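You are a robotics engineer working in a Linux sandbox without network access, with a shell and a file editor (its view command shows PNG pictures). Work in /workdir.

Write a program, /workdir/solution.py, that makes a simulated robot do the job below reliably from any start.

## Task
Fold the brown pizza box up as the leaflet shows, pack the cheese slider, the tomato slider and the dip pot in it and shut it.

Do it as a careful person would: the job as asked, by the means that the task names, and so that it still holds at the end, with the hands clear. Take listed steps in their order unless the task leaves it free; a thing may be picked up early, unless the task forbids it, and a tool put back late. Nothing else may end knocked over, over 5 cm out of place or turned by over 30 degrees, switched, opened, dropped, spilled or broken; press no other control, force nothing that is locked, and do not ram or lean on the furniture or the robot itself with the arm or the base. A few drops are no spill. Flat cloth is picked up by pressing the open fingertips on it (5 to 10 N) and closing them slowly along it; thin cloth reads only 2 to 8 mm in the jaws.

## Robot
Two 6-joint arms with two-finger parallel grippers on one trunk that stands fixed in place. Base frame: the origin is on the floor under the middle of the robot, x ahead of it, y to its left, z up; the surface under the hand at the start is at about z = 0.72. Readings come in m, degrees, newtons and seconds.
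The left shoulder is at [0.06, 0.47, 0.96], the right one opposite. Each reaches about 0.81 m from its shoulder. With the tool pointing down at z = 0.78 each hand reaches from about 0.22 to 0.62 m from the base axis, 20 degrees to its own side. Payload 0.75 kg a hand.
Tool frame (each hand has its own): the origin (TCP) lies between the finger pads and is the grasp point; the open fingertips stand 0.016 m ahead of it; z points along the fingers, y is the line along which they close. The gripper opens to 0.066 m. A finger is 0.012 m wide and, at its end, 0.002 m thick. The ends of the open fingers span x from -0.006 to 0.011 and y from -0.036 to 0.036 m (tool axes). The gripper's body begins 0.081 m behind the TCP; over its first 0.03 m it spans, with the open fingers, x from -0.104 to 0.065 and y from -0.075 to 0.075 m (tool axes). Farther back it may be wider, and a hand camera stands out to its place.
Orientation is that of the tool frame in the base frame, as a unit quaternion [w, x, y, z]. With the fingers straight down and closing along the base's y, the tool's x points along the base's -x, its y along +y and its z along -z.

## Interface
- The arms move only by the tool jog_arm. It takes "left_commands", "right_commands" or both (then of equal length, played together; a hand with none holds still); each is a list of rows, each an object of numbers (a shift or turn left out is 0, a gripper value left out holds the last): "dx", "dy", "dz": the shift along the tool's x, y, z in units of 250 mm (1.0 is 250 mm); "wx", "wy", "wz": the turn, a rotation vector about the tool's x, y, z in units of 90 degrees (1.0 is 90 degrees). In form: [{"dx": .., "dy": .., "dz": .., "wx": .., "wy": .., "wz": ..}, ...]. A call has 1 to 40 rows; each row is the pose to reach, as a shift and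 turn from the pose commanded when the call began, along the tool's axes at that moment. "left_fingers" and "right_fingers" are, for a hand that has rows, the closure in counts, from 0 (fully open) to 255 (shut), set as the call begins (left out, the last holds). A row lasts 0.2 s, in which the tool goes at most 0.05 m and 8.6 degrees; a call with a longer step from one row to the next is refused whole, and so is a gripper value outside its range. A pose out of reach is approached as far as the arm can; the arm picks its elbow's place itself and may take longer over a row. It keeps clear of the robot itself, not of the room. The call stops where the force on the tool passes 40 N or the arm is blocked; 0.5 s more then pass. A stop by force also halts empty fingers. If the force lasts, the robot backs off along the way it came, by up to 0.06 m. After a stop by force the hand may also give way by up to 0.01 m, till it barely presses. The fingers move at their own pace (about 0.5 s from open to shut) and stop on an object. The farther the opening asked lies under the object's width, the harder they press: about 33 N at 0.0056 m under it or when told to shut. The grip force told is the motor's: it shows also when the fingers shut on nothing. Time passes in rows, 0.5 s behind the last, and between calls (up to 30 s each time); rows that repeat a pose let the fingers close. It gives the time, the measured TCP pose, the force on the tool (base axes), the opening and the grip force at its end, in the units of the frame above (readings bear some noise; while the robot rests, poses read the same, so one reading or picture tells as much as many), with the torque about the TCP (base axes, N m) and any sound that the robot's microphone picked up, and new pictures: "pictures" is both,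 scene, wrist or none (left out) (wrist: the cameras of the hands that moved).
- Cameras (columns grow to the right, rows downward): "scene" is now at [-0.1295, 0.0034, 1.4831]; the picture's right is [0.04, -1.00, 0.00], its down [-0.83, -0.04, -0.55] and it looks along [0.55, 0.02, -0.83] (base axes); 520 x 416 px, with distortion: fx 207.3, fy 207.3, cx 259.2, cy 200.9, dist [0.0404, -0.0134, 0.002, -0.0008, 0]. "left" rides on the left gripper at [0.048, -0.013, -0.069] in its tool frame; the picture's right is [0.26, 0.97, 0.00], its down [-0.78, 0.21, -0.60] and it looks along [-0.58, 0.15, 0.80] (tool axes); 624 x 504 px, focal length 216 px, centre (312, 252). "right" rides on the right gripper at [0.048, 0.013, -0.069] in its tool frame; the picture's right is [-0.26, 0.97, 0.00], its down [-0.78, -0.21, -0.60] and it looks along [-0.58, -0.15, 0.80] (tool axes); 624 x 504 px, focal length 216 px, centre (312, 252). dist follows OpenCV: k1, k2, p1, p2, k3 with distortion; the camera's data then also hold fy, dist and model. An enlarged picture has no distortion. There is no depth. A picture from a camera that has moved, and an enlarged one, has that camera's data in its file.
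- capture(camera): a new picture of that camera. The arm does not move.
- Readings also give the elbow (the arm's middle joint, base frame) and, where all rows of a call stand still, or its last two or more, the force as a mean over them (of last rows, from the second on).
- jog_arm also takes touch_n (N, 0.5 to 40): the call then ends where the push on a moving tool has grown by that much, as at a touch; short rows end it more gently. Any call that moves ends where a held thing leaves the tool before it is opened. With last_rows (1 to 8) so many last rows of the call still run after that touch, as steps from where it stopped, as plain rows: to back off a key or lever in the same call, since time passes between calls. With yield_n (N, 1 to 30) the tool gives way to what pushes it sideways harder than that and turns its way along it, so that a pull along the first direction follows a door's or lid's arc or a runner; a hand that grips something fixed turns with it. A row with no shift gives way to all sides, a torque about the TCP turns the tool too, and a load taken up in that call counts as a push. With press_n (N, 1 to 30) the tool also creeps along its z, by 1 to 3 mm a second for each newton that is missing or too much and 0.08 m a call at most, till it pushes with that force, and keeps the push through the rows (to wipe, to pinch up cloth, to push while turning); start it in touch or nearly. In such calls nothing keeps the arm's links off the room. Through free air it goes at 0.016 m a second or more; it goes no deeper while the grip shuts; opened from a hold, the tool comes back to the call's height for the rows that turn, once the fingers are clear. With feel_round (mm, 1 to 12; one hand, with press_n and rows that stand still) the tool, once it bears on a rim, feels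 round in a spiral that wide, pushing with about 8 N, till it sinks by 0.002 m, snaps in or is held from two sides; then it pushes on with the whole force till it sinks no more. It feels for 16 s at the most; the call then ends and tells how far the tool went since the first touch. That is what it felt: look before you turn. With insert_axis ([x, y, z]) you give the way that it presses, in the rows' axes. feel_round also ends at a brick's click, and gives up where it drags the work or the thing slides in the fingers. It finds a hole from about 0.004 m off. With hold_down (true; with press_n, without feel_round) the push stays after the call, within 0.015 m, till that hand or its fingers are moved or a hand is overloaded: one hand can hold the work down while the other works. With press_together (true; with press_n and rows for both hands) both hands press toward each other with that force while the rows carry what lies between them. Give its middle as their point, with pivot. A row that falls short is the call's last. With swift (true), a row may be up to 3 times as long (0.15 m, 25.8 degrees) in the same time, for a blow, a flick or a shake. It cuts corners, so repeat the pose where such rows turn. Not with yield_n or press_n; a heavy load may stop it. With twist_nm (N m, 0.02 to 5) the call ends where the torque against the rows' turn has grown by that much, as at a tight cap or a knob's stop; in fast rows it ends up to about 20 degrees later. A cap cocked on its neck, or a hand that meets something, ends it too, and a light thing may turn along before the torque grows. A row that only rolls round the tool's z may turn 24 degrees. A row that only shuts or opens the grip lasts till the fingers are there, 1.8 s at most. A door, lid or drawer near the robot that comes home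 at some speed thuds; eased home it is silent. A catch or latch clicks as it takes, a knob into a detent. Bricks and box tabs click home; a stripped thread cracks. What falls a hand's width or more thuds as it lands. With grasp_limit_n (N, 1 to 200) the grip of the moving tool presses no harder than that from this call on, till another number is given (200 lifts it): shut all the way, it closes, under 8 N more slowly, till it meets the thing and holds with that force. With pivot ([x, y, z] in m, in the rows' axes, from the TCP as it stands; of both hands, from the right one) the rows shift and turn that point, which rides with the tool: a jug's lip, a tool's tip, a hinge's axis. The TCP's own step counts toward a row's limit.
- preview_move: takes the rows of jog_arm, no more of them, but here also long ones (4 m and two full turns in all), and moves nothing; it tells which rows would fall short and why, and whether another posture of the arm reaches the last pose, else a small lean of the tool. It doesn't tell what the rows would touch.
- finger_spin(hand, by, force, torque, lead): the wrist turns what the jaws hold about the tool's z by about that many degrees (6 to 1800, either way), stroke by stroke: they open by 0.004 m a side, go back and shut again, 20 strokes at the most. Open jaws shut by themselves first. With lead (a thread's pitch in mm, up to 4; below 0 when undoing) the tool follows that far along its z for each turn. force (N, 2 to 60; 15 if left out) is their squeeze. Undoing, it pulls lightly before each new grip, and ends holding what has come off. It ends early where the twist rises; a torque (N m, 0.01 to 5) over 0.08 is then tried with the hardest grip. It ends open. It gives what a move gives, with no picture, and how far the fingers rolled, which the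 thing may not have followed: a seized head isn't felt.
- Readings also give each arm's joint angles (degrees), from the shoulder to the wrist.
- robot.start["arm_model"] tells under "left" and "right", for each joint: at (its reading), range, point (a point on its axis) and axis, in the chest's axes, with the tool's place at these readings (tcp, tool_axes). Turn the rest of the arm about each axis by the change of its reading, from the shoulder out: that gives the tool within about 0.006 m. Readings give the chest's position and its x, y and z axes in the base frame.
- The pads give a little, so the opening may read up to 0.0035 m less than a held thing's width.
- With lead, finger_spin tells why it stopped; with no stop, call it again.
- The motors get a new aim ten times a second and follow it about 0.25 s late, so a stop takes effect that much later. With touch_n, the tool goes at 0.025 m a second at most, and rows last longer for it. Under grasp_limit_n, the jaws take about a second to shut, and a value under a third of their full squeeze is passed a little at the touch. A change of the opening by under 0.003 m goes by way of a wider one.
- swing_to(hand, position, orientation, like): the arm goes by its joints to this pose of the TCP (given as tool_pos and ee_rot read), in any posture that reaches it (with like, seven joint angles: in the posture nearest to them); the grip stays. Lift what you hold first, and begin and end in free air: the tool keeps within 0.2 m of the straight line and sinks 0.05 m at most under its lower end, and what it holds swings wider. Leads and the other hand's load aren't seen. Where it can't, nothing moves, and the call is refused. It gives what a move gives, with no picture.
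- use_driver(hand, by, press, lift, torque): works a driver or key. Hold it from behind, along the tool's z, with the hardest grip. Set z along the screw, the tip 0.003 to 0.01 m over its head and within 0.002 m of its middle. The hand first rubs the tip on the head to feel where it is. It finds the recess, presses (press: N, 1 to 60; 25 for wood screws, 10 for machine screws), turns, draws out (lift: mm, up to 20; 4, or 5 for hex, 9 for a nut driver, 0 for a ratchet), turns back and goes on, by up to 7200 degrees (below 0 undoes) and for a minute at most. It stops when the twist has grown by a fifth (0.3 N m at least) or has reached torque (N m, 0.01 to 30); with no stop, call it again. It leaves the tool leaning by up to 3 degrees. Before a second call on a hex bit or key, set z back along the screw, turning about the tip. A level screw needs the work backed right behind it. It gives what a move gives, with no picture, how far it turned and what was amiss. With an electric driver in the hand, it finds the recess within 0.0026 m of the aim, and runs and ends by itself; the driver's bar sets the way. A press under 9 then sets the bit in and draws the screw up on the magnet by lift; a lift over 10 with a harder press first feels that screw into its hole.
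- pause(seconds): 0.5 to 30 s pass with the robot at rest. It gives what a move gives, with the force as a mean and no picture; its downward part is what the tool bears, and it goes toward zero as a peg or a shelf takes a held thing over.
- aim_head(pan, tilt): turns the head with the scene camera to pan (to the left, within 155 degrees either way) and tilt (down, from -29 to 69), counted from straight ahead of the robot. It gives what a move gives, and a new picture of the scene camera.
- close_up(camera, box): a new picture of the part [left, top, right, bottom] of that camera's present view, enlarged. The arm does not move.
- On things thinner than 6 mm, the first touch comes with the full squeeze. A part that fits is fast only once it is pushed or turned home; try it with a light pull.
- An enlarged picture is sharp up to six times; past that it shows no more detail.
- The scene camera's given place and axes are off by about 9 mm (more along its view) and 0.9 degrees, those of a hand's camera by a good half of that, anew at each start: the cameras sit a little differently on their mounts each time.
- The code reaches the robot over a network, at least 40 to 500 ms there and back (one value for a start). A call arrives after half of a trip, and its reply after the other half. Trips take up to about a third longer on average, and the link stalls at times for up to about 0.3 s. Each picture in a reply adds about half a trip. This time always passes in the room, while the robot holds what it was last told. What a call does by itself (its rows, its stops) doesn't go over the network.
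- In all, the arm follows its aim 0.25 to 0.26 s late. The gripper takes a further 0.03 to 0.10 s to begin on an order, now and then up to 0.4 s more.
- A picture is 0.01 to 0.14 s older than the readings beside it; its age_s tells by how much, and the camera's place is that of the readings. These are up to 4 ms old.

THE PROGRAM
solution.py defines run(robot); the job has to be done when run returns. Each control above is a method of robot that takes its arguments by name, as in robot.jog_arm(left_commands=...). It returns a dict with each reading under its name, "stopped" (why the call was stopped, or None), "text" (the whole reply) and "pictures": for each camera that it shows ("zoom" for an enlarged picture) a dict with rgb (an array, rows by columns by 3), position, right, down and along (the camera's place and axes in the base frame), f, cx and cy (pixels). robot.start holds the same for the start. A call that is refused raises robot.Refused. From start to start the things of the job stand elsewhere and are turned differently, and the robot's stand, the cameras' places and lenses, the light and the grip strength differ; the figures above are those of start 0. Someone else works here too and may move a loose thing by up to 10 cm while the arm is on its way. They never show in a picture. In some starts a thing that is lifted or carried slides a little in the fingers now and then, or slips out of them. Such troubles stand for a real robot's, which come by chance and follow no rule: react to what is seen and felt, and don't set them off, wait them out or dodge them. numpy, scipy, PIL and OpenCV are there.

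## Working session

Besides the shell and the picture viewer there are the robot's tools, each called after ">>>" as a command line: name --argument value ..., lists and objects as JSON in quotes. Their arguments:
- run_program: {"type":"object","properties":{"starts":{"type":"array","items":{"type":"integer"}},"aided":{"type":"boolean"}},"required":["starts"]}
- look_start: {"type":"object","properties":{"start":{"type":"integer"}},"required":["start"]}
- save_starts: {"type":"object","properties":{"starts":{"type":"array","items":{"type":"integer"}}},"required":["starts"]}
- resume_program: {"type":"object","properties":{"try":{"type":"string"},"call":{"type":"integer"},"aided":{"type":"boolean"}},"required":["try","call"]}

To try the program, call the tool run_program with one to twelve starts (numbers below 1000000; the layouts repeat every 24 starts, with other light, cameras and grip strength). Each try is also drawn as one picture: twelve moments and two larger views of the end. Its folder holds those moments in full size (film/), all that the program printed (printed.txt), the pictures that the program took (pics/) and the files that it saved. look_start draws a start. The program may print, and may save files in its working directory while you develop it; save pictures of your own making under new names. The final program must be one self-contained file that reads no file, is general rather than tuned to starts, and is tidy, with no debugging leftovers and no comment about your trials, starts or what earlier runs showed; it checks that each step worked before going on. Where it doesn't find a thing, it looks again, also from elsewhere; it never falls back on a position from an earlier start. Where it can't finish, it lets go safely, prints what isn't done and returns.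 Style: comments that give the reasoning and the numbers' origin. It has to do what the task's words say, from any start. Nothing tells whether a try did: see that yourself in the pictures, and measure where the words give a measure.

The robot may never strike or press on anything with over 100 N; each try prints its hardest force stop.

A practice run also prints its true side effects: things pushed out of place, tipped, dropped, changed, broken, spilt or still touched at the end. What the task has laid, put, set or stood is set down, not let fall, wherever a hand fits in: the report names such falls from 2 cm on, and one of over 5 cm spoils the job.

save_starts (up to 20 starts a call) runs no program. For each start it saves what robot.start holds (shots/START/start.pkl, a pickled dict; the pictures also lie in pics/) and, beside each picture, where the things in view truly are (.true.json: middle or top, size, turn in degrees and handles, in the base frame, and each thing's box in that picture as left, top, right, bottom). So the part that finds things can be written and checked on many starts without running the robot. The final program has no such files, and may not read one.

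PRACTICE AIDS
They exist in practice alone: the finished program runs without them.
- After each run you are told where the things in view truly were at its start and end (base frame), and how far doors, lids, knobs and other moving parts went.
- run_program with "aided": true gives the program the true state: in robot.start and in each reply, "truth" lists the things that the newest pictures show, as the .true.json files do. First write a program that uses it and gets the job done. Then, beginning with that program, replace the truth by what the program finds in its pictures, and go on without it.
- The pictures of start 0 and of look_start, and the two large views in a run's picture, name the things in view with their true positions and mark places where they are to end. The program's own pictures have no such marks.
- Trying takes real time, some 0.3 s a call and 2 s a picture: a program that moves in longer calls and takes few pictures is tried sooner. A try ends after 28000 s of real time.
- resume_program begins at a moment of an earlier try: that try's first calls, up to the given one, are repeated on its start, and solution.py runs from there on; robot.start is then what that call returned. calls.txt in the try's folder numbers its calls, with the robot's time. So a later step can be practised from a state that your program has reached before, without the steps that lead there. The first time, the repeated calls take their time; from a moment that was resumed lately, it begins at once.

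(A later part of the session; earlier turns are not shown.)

```bash
cd /workdir; wc -l src/*.py; cat src/e_vision.py
```

```text
   125 src/a_head.py
   104 src/b_box.py
   146 src/c_arm.py
   268 src/d_motion.py
   542 src/e_vision.py
   743 src/f_fold.py
   231 src/g_pack.py
    16 src/z_run.py
  2175 total
# ---------------------------------------------------------------- seeing

def sample(image, pixels):
    return map_coordinates(image, [pixels[..., 1] - 0.5, pixels[..., 0] - 0.5], order=1, mode='nearest')


def edge_samples(spacing=6.0):
    """Points along all panels' rims, on both faces: panel number, place in the flat blank, direction."""
    found = []
    for number, panel in enumerate(PANELS.values()):
        corners = np.array(panel.corners, float)
        for a, b in zip(corners, np.roll(corners, -1, axis=0)):
            for d in np.arange(3, norm(b - a) - 2, spacing):
                found += [(number, *(a + unit(b - a) * d), z, *unit(b - a), 0) for z in (0, CARD)]
    found = np.array(found)
    return found[:, 0].astype(int), found[:, 1:4], found[:, 4:]


RIM_PANEL, RIM_POINT, RIM_RUN = edge_samples()


def rim_points(box, index=slice(None), shift=0.0, inset=0.0):
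    """The rim samples in the room, shifted along the rim, and set in by a share of the way to the card's other face."""
    R, t = (np.array([getattr(slab, key) for slab in box.slabs.values()])[RIM_PANEL[index]] for key in 'Rt')
    points = RIM_POINT[index] + shift * RIM_RUN[index] + inset * UP * (CARD - 2 * RIM_POINT[index])
    return np.einsum('nij,nj->ni', R, points) + t


def finger_outline():
    """Points and directions along the edges of the open fingers that the hand's camera sees against the room."""
    points, runs = [], []
    for s in (1, -1):
        near, far = np.array([8.2, s * (FULL_GAP / 2 + 1.5), TIP[2]]), np.array([-1.6, s * FULL_GAP / 2, TIP[2]])
        flank, face = np.array([0.2, s * 0.45, -1]), np.array([-0.35, s * 0.1, -1])
        for a, b in ((near + flank * 3, near + flank * 22), (far + [7.8, 0, 0], far + [1.5, 0, 0]),
                     (far + face * 3, far + face * 30)):
            points += [a + (b - a) * f for f in np.linspace(0, 1, 8)]
            runs += [unit(b - a)] * 8
    return np.array(points), np.array(runs)


def hidden_by(balls, eye, points):
    """Whether the robot's balls stand between the eye and the points; those around the eye itself do not count."""
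    to_balls, wide = balls - eye, np.resize(RADII, balls.shape[-2]) + 4
    along, far = unit(points - eye) @ np.swapaxes(to_balls, -1, -2), norm(to_balls)[..., None, :]
    return ((far ** 2 - along ** 2 < wide ** 2) & (along > 0) & (along < norm(points - eye)[..., None])
            & (far > wide + 8)).any(-1)


class View:
    """A picture, its camera, and the robot's own parts that may hide things in it."""

    def __init__(self, picture, arm, balls):
        self.arm, self.balls = arm, balls
        self.read = arm and arm.read
        self.told = (np.column_stack([picture[key] for key in ('right', 'down', 'along')]),
                     np.array(picture['position']) * 1000)
        self.R, self.eye = self.told
        self.focal = np.array([picture['f'], picture.get('fy', picture['f'])])
        self.centre = np.array([picture['cx'], picture['cy']])
        self.lens = picture.get('dist')
        self.raw = picture['rgb'].astype(np.float32)
        self.rgb = cv2.GaussianBlur(self.raw, (0, 0), 0.7)
        self.grey = self.rgb.mean(-1)
        # Red minus blue over the sum tells brown card from the grey table whatever the shading.
        # Where the red is overexposed, up to half of that difference is lost.
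        red, _, blue = np.moveaxis(self.rgb, -1, 0)
        self.warmth = (red - blue) / (self.rgb.sum(-1) + 30) * np.interp(red, [243, 255], [1, 1.8])

    @cached_property
    def structure(self):
        """Local means of the products xx, xy and yy of the brightness' relative slopes."""
        shade = np.log(cv2.GaussianBlur(self.raw.mean(-1), (0, 0), 0.6) + 15)
        y, x = np.gradient(shade)
        return [cv2.GaussianBlur(product, (0, 0), 1.1) for product in (x * x, x * y, y * y)]

    @cached_property
    def blind(self):
        """Zero where the picture shows the room, nan where the robot is in the way."""
        rows, columns = self.grey.shape
        rays = self.rays(np.stack(np.meshgrid(np.arange(2, columns, 4.0), np.arange(2, rows, 4.0)), -1))
        seen = self.shows(self.eye + rays * ((TABLE - self.eye[2]) / np.minimum(rays[..., 2:], -0.05)), 4)
        return np.where(cv2.resize(seen.astype(np.uint8), (columns, rows), interpolation=cv2.INTER_NEAREST), 0, np.nan)

    def project(self, points, pose=None):
        R, eye = pose or (self.R, self.eye)
        d = (points - eye) @ R
        p = d[..., :2] / np.maximum(d[..., 2:], 1e-3)
        if self.lens is not None:
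            k1, k2, p1, p2, k3 = self.lens
            r2, xy = (p ** 2).sum(-1, keepdims=True), p.prod(-1, keepdims=True)
            p = p * (1 + k1 * r2 + k2 * r2 ** 2 + k3 * r2 ** 3) + 2 * xy * [p1, p2] + (r2 + 2 * p ** 2) * [p2, p1]
        return p * self.focal + self.centre

    def rays(self, pixels):
        p = (pixels - self.centre) / self.focal
        return unit(np.concatenate([p, np.ones_like(p[..., :1])], -1)) @ self.R.T

    def shows(self, points, border=8):
        """Whether points are in the picture and not behind the robot."""
        pixels, d = self.project(points), points - self.eye
        far, rays = norm(d), unit(d)
        seen = (pixels > border).all(-1) & (pixels < np.array(self.grey.shape[::-1]) - border).all(-1)
        seen &= (d @ self.R[:, 2] > 20) & (PLATE.range_along(self.eye, rays) > far)
        return seen & ~hidden_by(self.balls, self.eye, points)

    def card_range(self, box, pixels):
        rays = self.rays(pixels)
        return np.min([slab.range_along(self.eye, rays) for slab in box.solids()], axis=0)

    def outline(self, box, index=np.arange(len(RIM_PANEL))):
        """Rim samples that should show as edges: numbers, pixels, outward normals, and whether card lies behind."""
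        index = index[self.shows(rim_points(box, index))]
        points = rim_points(box, index)
        pixels, far = self.project(points), norm(points - self.eye)
        normals = unit(self.project(rim_points(box, index, 1.0)) - pixels + 1e-9)[:, ::-1] * [1, -1]
        beyond = self.card_range(box, pixels + np.multiply.outer([-7, -3, -0.8, 0.8, 3, 7], normals)) - far
        flip = beyond[2] > beyond[3]
        normals[flip], beyond[:, flip] = -normals[flip], beyond[::-1, flip]
        inner = np.isfinite(beyond[3:]).all(0) & (beyond[3] > 8)
        edge = (abs(beyond[2]) < 5) & (inner | np.isinf(beyond[3:]).all(0))
        return index[edge], pixels[edge], normals[edge], inner[edge]

    def edginess(self, pixels, normals, inner, steps):
        """How much each step along the normals looks like the edge; from 1 on it counts as one."""
        line = pixels[:, None] + normals[:, None] * steps[:, None]
        before, behind = (line + normals[:, None] * d for d in (-1, 1))
        # Against the room, warmth drops; a drop onto the black of the robot does not count.
        lit = np.minimum(*(sample(self.grey, line + normals[:, None] * d) for d in (-3, 3))) > 35
        drop = (sample(self.warmth, before) - sample(self.warmth, behind)) * lit / 0.035
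        # Against other card, there is the cut edge's pattern or a step in brightness.
        x, y = normals.T[..., None]
        xx, xy, yy = (sample(image, line) for image in self.structure)
        slope = np.sqrt(np.maximum(xx * x * x + 2 * xy * x * y + yy * y * y, 0)) / 0.045
        return np.where(inner[:, None], slope, drop)

    def support(self, box, index):
        """Evidence for these rim samples: up to 1 for each that lies on an edge, down to -1 for each that does not."""
        _, pixels, normals, inner = self.outline(box, index)
        return np.sum(np.clip(self.edginess(pixels, normals, inner, np.arange(-2.0, 3)).max(1), 0, 2) - 1)

    def match(self, box, reach):
        """Where the edges really are, within 'reach' pixels: numbers, pixels, normals, and how many were sought."""
        index, pixels, normals, inner = self.outline(box)
        if reach > 6:       # edges within the card's own area are too easily mistaken from afar
            index, pixels, normals, inner = (a[~inner] for a in (index, pixels, normals, inner))
        steps = np.arange(-reach, reach + 0.1, 0.5)
        edge = self.edginess(pixels, normals, inner, steps)
        best, rows = edge.argmax(1), np.arange(len(index))
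        found = (edge[rows, best] > 1) & (best > 0) & (best < len(steps) - 1)
        best = np.clip(best, 1, len(steps) - 2)
        a, b, c = (edge[rows, best + k] for k in (-1, 0, 1))
        offset = steps[best] + 0.5 * np.clip(0.5 * (a - c) / (a - 2 * b + c - 1e-9), -1, 1)
        # Where the fluted cut face shows, the edge is found about a third of the way into it.
        points, middles = rim_points(box, index), rim_points(box, index, inset=0.35)
        cut_shows = np.sum((middles - points) * (self.eye - points), axis=1) > 0
        offset += cut_shows * np.sum((pixels - self.project(middles)) * normals, axis=1)
        return index[found], (pixels + normals * offset[:, None])[found], normals[found], len(index)

    def contrast(self, image, points, outward, places):
        """For each place (x, y, heading) of an outline: summed contrast across it, and how many samples show."""
        turns, limit = np.swapaxes(rot(2, np.radians(places[:, 2])), 1, 2), np.array(image.shape[::-1]) - 1
        image, values = image + self.blind, []
        for ring in (points - outward, points + outward):
            x, y = np.moveaxis(np.clip(self.project(ring @ turns + (places * [1, 1, 0])[:, None]), 0, limit), -1, 0)
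            values.append(image[y.astype(int), x.astype(int)])
        difference = np.clip(values[0] - values[1], -0.5, 1)
        return np.nansum(difference, axis=1), np.isfinite(difference).sum(1)

    def stronger(self, channel, than, least):
        """From 0 to 1: where a colour outweighs another by the logarithm 'least' more than it does in grey things.

        Patches much wider than the food, such as clothes, are left out.
        """
        ratio = np.log((self.rgb[..., channel] + 10) / (self.rgb[..., than] + 10))
        image = np.clip((ratio - np.percentile(ratio[self.grey > 60], 25) - least) / 0.4, 0, 1) * (self.grey > 25)
        if self.arm is None:
            width = int(0.08 * self.focal[0]) | 1       # 80 mm, a metre off
            image = cv2.morphologyEx(image, cv2.MORPH_TOPHAT, np.ones((width, width), np.uint8))
        return image


def match_fingers(view, grey, mount, reach):
    """Where the dark fingers' outline lies in the mean of a hand's pictures."""
    points, runs = finger_outline()
    pixels = view.project(points, mount)
    normals = unit(view.project(points + runs * 0.1, mount) - pixels)[:, ::-1] * [1, -1]
    inside = np.c_[np.full(len(points), 2.0), np.sign(points[:, 1]) * (FULL_GAP / 2 + 6), np.full(len(points), -4.0)]
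    normals *= np.sign(np.sum((pixels - view.project(inside, mount)) * normals, axis=1))[:, None]
    steps = np.arange(-reach - 1, reach + 1.01, 0.25)
    profile = sample(grey, pixels[:, None] + normals[:, None] * steps[:, None])
    rise = profile[:, 8:] - profile[:, :-8]
    weight = (np.maximum(rise - 0.6 * rise.max(1)[:, None], 0)
              * (abs(np.arange(rise.shape[1]) - rise.argmax(1)[:, None]) < 8))
    offset = weight @ steps[4:-4] / (weight.sum(1) + 1e-9)
    found = rise.max(1) > 20
    return points[found], (pixels + normals * offset[:, None])[found], normals[found]


def grid(middle, reach, step, turn=0, turn_step=1):
    """Places (x, y, heading) around a middle one."""
    shifts = np.arange(-(reach // step), reach // step + 1) * step
    turns = np.arange(-(turn // turn_step), turn // turn_step + 1) * turn_step
    return middle + np.stack(np.meshgrid(shifts, shifts, turns), -1).reshape(-1, 3)


def best_match(marks, places):
    """The place where outlines (view, image, points, outward) match best, and their mean contrast there.

    Hidden samples count for a little less than a fair match, so that it gains nothing to hide.
    """
    scores = []
    for part in np.array_split(places, len(places) // 3000 + 1):
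        total, seen = np.sum([view.contrast(*mark, part) for view, *mark in marks], axis=0)
        scores.append(total / (0.7 * seen + 0.3 * max(len(mark[2]) for mark in marks) + 1))
    scores = np.concatenate(scores)
    return places[scores.argmax()], scores.max()


def slide_box(views, box, reach, step, turn):
    """The box where its outline best parts card from the rest, within 'reach' and 'turn' of its place."""
    marks, back = [], rot(2, np.radians(box.place[2]))
    for view in views:
        index, _, normals, inner = view.outline(box, np.arange(0, len(RIM_PANEL), 3))
        points = (rim_points(box, index) - box.place * [1, 1, 0]) @ back
        outward = unit(normals @ view.R[:, :2].T) @ back * step * 0.7
        marks.append((view, view.warmth / 0.07, points[~inner], outward[~inner]))
    return box.moved(best_match(marks, grid(box.place, reach, step, turn, step / 3))[0])


def bent(box, hinges, angles):
    """The two creases of the wall top lie too close to tell apart, so they are taken to bend alike."""
    angles = dict(zip(hinges, angles))
    return box.folded(angles | {'inner wall': angles['wall top']} if 'wall top' in angles else angles)


def swing_hinges(views, box, ranges):
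    """The box with the named hinges at those angles of their ranges that the pictures support best."""
    tries = [bent(box, ranges, angles) for angles in itertools.product(*ranges.values())]
    tries += [box.folded(TUCKED)] * ('wall top' in ranges)
    moving = np.flatnonzero(norm(rim_points(tries[0]) - rim_points(tries[-1])) > 4)
    moving = moving[::len(moving) // 150 | 1]         # an odd stride takes both faces
    return max(tries, key=lambda guess: sum(view.support(guess, moving) for view in views)
               - sum(abs(guess.angles[name] - box.angles[name]) for name in ranges) / 20)


def find_blank(view):
    """The flat blank's place in a scene picture, by sliding its shape over the card-coloured cells; or None."""
    cell = 4.0
    x, y = np.arange(0, 900, cell), np.arange(-700, 600, cell)
    points = np.stack(np.broadcast_arrays(x[:, None], y, TABLE + CARD), -1)
    warmth, grey = (sample(image, view.project(points)) for image in (view.warmth, view.grey))
    shown = view.shows(points, 2) & (grey > 60)
    warmth -= np.percentile(warmth[shown], 35)          # the bare table sets the light's colour
    vote = np.where((warmth > 0.05) & (warmth < 0.24), 1, -1).astype(np.float32) * shown
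    best = 0, None
    for heading in range(0, 360, 3):
        shape = np.zeros((201, 201), np.uint8)
        for panel in PANELS.values():
            corners = np.array(panel.corners) @ rot(2, np.radians(heading))[:2, :2].T / cell + 100
            cv2.fillConvexPoly(shape, np.round(corners[:, ::-1]).astype(np.int32), 1)
< truncated lines 272-284 >
...) * [length / 2, width / 2, 0], outward


def find_leaflet(views, box):
    """The leaflet's stand: a white board of 420 x 328 mm that leans back at 54 degrees and faces the work."""
    points, outward = rectangle_marks(420, 328)
    lean, middle = rot(0, np.radians(54)), UP * (TABLE + 164 * sin(54))
    places = grid([450, 0, 0], 650, 20, 180, 5)
    toward = (box.place - places)[:, :2]
    places = places[(np.sum(unit(toward) * np.c_[sin(places[:, 2]), -cos(places[:, 2])], axis=1) > 0.75)
                    & (abs(norm(toward) - 400) < 200) & (places[:, 0] > 200)]
    for step, blot in ((16, 17), (7, 5), (3, 1)):       # at first the print is blotted out
        whites = [np.log(cv2.morphologyEx(view.rgb.min(-1), cv2.MORPH_CLOSE, np.ones((blot, blot))) + 20) / 0.2
                  + np.where(view.grey > 70, 0, np.nan) for view in views]
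        place, _ = best_match([(view, white, points @ lean.T + middle, outward @ lean.T * step)
                               for view, white in zip(views, whites)], places)
        places = grid(place, 2.5 * step, step / 2.5, step / 2, step / 10)
    R = rot(2, np.radians(place[2])) @ lean
    return Slab(rectangle(-210, 210, -200, 164), 60, R, place * [1, 1, 0] + middle - R[:, 2] * 60)


def find_tray(view, near):
    """The steel tray of 100 x 270 mm, by the fine lines of its rim."""
    points, outward = rectangle_marks(104, 274)
    xx, _, yy = view.structure
    mark = view, np.sqrt(xx + yy) / 0.08, points + UP * (TABLE + 7), outward * 5
    place, _ = best_match([mark], grid([*near[:2], 0], 90, 6, 90, 3))
    place, _ = best_match([mark], grid(place, 6, 2, 3, 1))
    return Slab(rectangle(-50, 50, -135, 135), 9, rot(2, np.radians(place[2])), np.r_[place[:2], TABLE])


def loose_hinges(panel):
    """The hinges that work on a panel may have bent, in the order to search them, and the angles to try."""
    if panel == 'front wall':       # unless it is tucked in, it springs back into these ranges
        return [{'front wall': range(0, 71, 5), 'wall top': range(0, 73, 6)}]
    if panel == 'lid':
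        return [{'back wall': range(35, 96, 6), 'lid': range(0, 95, 5)}, {'flap': range(40, 112, 4)}]
    ears = [name for name in PANELS if PANELS[name].parent == panel and 'ear' in name]
    return ([{panel: range(-20 if 'ear' in panel else 0, 112, 3)}] if panel else []) + [
        {ear: range(-21, 6, 3)} for ear in ears]


# How far off the calibration's unknowns may be: per arm six joints and the camera's turn and place, then
# the scene camera's turn and place.
ARM_DOUBT = np.r_[np.radians([1, 1, 1, 3, 2, 3]), np.radians([0.6] * 3), [5.0] * 3]
DOUBT = np.r_[ARM_DOUBT, ARM_DOUBT, np.radians([1.0] * 3), [9.0] * 3] / 2
# After it, a hand's camera is still a little off, in another way in each posture.
POSTURE_DOUBT = np.r_[np.tile(np.r_[np.zeros(6), np.radians([0.06] * 3), [0.25] * 3], 2), np.zeros(6)]
HINGES = [name for name in PANELS if name not in ('base', 'inner wall')]


class Watcher(Mover):
    """Adds the cameras: calibration, and following the box through its folds."""

    def __init__(self, robot):
        super().__init__(robot)
        self.errors = np.zeros(len(DOUBT))
        self.scene = None
        for arm in self.arms:
            (R, eye), (p, tool) = View(robot.start['pictures'][arm.name], arm, None).told, self.tool_reading(arm)
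            arm.mount = Rotation.from_matrix(tool.T @ R).as_matrix(), (eye - p) @ tool

    def arm_errors(self, arm, errors):
        return errors[:12] if arm is self.left else errors[12:24]

    def mount(self, arm, errors):
        e = self.arm_errors(arm, errors)
        return turn(e[6:9]) @ arm.mount[0], arm.mount[1] + e[9:]

    def camera(self, view, errors):
        if view.arm is None:
            return turn(errors[24:27]) @ view.told[0], view.told[1] + errors[27:]
        tip, R = view.arm.pose(view.read + self.arm_errors(view.arm, errors)[:6])
        mount_R, mount_p = self.mount(view.arm, errors)
        return R @ mount_R, tip + R @ (mount_p - TIP)

    def view(self, picture, arm=None):
        view = View(picture, arm, np.concatenate([a.balls(a.measured()) for a in self.arms]))
        view.R, view.eye = self.camera(view, self.errors)
        return view

    def hand_view(self, arm):
        return self.view(self.robot.capture(camera=arm.name)['pictures'][arm.name], arm)

    def zoom_view(self, around=None, size=290):
        """An enlarged scene picture of about 'size' mm to each side of a point, or of the box."""
        scene = self.scene
        if around is None:
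            points = rim_points(self.box)
            around = points[points[:, 0] > 200].mean(0)         # the robot's plate hides the rest
        middle, half = scene.project(around), size * scene.focal[0] / norm(around - scene.eye)
        limits = np.clip(np.r_[middle - [half, half * 0.8], middle + [half, half * 0.8]], 0,
                         np.tile(scene.grey.shape[::-1], 2))
        reply = self.robot.close_up(camera='scene', box=limits.astype(int).tolist())
        return self.view(reply['pictures']['zoom'])

    def fit(self, views, box, reaches, hinges=(), doubt=POSTURE_DOUBT):
        """Fit the box's place, the named hinges and the calibration, as far as it is in doubt, to the views' edges.

        Returns the box, the calibration and the share of the edges that lie within 2 pixels.
        """
        count = 3 + len(hinges)
        x = start = np.r_[box.place, [box.angles[name] for name in hinges], self.errors]
        hands = [[view for view in views if view.arm is arm] for arm in self.arms if doubt is DOUBT]
        hands = [(group[0], np.mean([view.grey for view in group], axis=0)) for group in hands if group]
        doubt = np.r_[20, 20, 3, [1.5] * len(hinges), doubt]
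        steps = np.diag(doubt)[doubt > 0]

        def unpack(x):
            return bent(box.moved(x[:3]), hinges, x[3:count]), x[count:]

        def misses(x):
            guess, errors = unpack(x)
            points = rim_points(guess)
            out = [np.sum((view.project(points[index], self.camera(view, errors)) - pixels) * normals, axis=1)
                   for view, (index, pixels, normals, _) in zip(views, rims)]
            out += [3 * np.sum((view.project(points, self.mount(view.arm, errors)) - pixels) * normals, axis=1)
                    for (view, _), (points, pixels, normals) in zip(hands, fingers)]
            return np.concatenate(out)

        for reach in reaches:
            guess, errors = unpack(x)
            for view in views:
                view.R, view.eye = self.camera(view, errors)
            rims = [view.match(guess, reach) for view in views]
            fingers = [match_fingers(view, grey, self.mount(view.arm, errors), reach) for view, grey in hands]
            miss = misses(x)
            slopes = np.array([misses(x + step * 1e-3) - miss for step in steps]).T / 1e-3
            for _ in range(5):      # Gauss-Newton with Cauchy weights, so that false edges count for little
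                weighted = slopes.T / (1 + (miss / max(0.7, reach / 5)) ** 2)
                x = x - np.linalg.solve(weighted @ slopes + np.eye(len(steps)),
                                        weighted @ miss + (x - start)[doubt > 0] / doubt[doubt > 0]) @ steps
                miss = misses(x)
        matched = sum(len(rim[0]) for rim in rims)
        return *unpack(x), np.sum(abs(miss[:matched]) < 2) / max(60, sum(rim[3] for rim in rims))

    def locate(self, views, box, panel, reach):
        """The box as the views show it, searched within 'reach' of this one, and the share of its edges found."""
        for view in views:
            view.R, view.eye = self.camera(view, self.errors)
        if reach > 30:
            box = slide_box(views, box, reach, 14, 35)
        box = self.fit(views, slide_box(views, box, 30, 6, 10), (10, 7))[0]
        tipped = bool(box.angles['base'])
        for ranges in loose_hinges('back wall') * tipped + loose_hinges(panel):
            box = swing_hinges(views, box, ranges)
        # Small angles are hard to tell from none, so panels that nothing has touched are taken to lie flat.
        touched = {panel} | {name for name in PANELS if abs(box.angles[name]) > 8}
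        hinges = [h for h in HINGES if touched & {h, PANELS[h].parent} and not (box.tucked and h in TUCKED)]
        box, _, share = self.fit(views, box, (8, 5, 3), hinges + ['base'] * tipped)
        return box, share

    def lookout(self, arm, panel):
        """A pose from which the hand's camera sees the box, and the arm hides little from the scene camera."""
        n, some = 1200, np.arange(0, len(RIM_PANEL), 13)
        points = rim_points(self.box, some)
        weights = 1.0 + 6 * (np.array(list(PANELS))[RIM_PANEL[some]] == panel)
        z = unit(self.rng.uniform([-1, -1, -1.4], [1, 1, -0.9], (n, 3)))
        q = arm.solve(np.average(points, 0, weights) - z * self.rng.uniform(170, 290, (n, 1)),
                      frame(z, self.rng.normal(size=(n, 3))))
        q = q[joint_room(q) > 8]
        q = q[self.free_space(arm, q, arm.gap) > 40]
        if not len(q):
            raise Miss(f'the {arm.name} camera has no free view')
        tips, R = arm.pose(q)
        d = (points - (tips + R @ (arm.mount[1] - TIP))[:, None]) @ R @ arm.mount[0]
        # The fingers fill the lower part of the picture.
        seen = (abs(d[..., 0]) < 1.25 * d[..., 2]) & (abs(d[..., 1] + 0.63 * d[..., 2]) < 0.46 * d[..., 2])
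        balls = arm.balls(q)
        score = (seen - 1.5 * hidden_by(balls, self.scene.eye, points)) @ weights / weights.sum()
        for slab in self.things.values():
            score -= 0.3 * hidden_by(balls, self.scene.eye, slab.t[None])[:, 0] * (slab.t[2] < TABLE + 10)
        return arm.pose(q[(score - 0.08 * abs(q - arm.q).max(1)).argmax()])

    def look_around(self, panel=None):
        """Pictures of the box from both hands and from above."""
        for arm in self.arms:
            try:
                self.fly(arm, *self.lookout(arm, panel))
            except Miss as miss:
                print(f'Looking from where the hand is: {miss}')
        return [self.zoom_view(), *map(self.hand_view, self.arms)]

    def look(self, panel=None, before=None):
        """Find the box again after work on a panel: near where it should be, else anywhere within reach of that."""
        guesses = [self.box] + [before] * (before not in (None, self.box))
        # From its lid it may have rocked forward, with its nose onto the table, the tray or the food.
        fallen = [Box(box.place, 'base', box.angles | {'base': -pitch})
                  for box in guesses[:1] if box.ground == 'lid' for pitch in (1, 7, 13, 19, 25)]
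        guesses += [Box(box.place, 'lid' if box.ground == 'base' else 'base', box.angles | {'base': 0})
                    for box in guesses if panel == 'back wall']
        for least in (0.55, 0.5, 0.4):
            views = self.look_around(panel)
            found = [self.locate(views, box, panel, 30) for box in guesses[:4 if panel == 'back wall' else 1]]
            if max(share for _, share in found) < 0.62:
                found += [self.locate(views, box, panel, 210) for box in guesses]
            if max(share for _, share in found) < 0.62:
                found += [self.locate(views, box, panel, reach) for box in fallen for reach in (30, 100)]
            box, share = max(found, key=lambda pair: pair[1])
            if share > least:
                self.box = box
                return
        raise GiveUp('the box is not to be made out in the pictures')

    def check_place(self):
        """Someone may have moved the box since the last look."""
        moved = slide_box([self.zoom_view()], self.box, 110, 10, 0)
        if norm(moved.place - self.box.place) > 15:
            raise Miss('the box has been moved')

    def viewpoints(self, arm, count):
        """Poses with unlike wrist angles from which the hand's camera has the blank in the middle of its picture."""
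        n = 3000
        tips = self.box.at(30, 0, 0) + self.rng.uniform([-120, -200, 110], [200, 260, 180], (n, 3))
        R = tilted(unit((arm.shoulder - self.box.at(0, 0)) * [1, 1, 0]), self.rng.uniform(-12, 48, n),
                   self.rng.uniform(-35, 35, n), self.rng.uniform(-180, 180, n))
        q = arm.solve(tips, R)
        eye, look = tips + R @ (arm.mount[1] - TIP), R @ unit([-0.25, 0, 0.95])
        centred = eye + look * ((TABLE - eye[:, 2]) / look[:, 2])[:, None]
        q = q[(joint_room(q) > 5) & (look[:, 2] < -0.6) & (abs(q[:, 5]) < 2.3)
              & (norm(centred - self.box.at(45, 0)) < 75)]
        q = q[self.free_space(arm, q, FULL_GAP) > 45]
        if len(q) < count:
            raise Miss(f'the {arm.name} camera cannot get a look at the blank')
        chosen = [abs(q - arm.q).max(1).argmin()]
        while len(chosen) < count:
            chosen.append(norm((q[:, None] - q[chosen]) * [2, 1, 1, 1, 1, 0.5]).min(1).argmax())
        q = q[chosen][np.argsort(q[chosen, 5])]
        return zip(*arm.pose(q if abs(q[0, 5] - arm.q[5]) < abs(q[-1, 5] - arm.q[5]) else q[::-1]))

    def calibrate(self):
        """The readings are degrees off, the work needs millimetres: use the blank as a calibration target."""
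        views = []
        for arm in self.arms:
            for tip, R in self.viewpoints(arm, 6):
                try:
                    self.fly(arm, tip, R)
                except Miss as miss:
                    print(f'Looking from where the hand is: {miss}')
                self.move(arm, rest=1)
                views.append(self.hand_view(arm))
            self.park(arm)
        views.append(self.zoom_view())
        box, errors, share = self.fit(views, self.box, (40, 28, 18, 10, 5, 3, 3), doubt=DOUBT)
        if share < 0.6:
            raise Miss('the pictures of the blank do not agree')
        self.box, self.errors, self.things['leaflet'] = box, errors, find_leaflet(views[::2], box)
        self.scene.R, self.scene.eye = self.camera(self.scene, errors)
        for arm in self.arms:
            arm.offsets = self.arm_errors(arm, errors)[:6]
            self.settle(arm)

    def find_bearings(self):
        """Find the blank and calibrate on it. If that fails, look again with the hands out of the way."""
        self.scene = self.view(self.robot.start['pictures']['scene'])
        for _ in range(4):
            self.box = find_blank(self.scene)
            try:
                if self.box is None:
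                    raise Miss('the blank is not in view')
                self.things['leaflet'] = find_leaflet([self.scene], self.box)
                return self.calibrate()
            except Miss as miss:
                print(f'Looking again: {miss}')
            for arm in self.arms:
                self.park(arm)
            self.scene = self.view(self.robot.capture(camera='scene')['pictures']['scene'])
        raise GiveUp('could not find the flat box')
```

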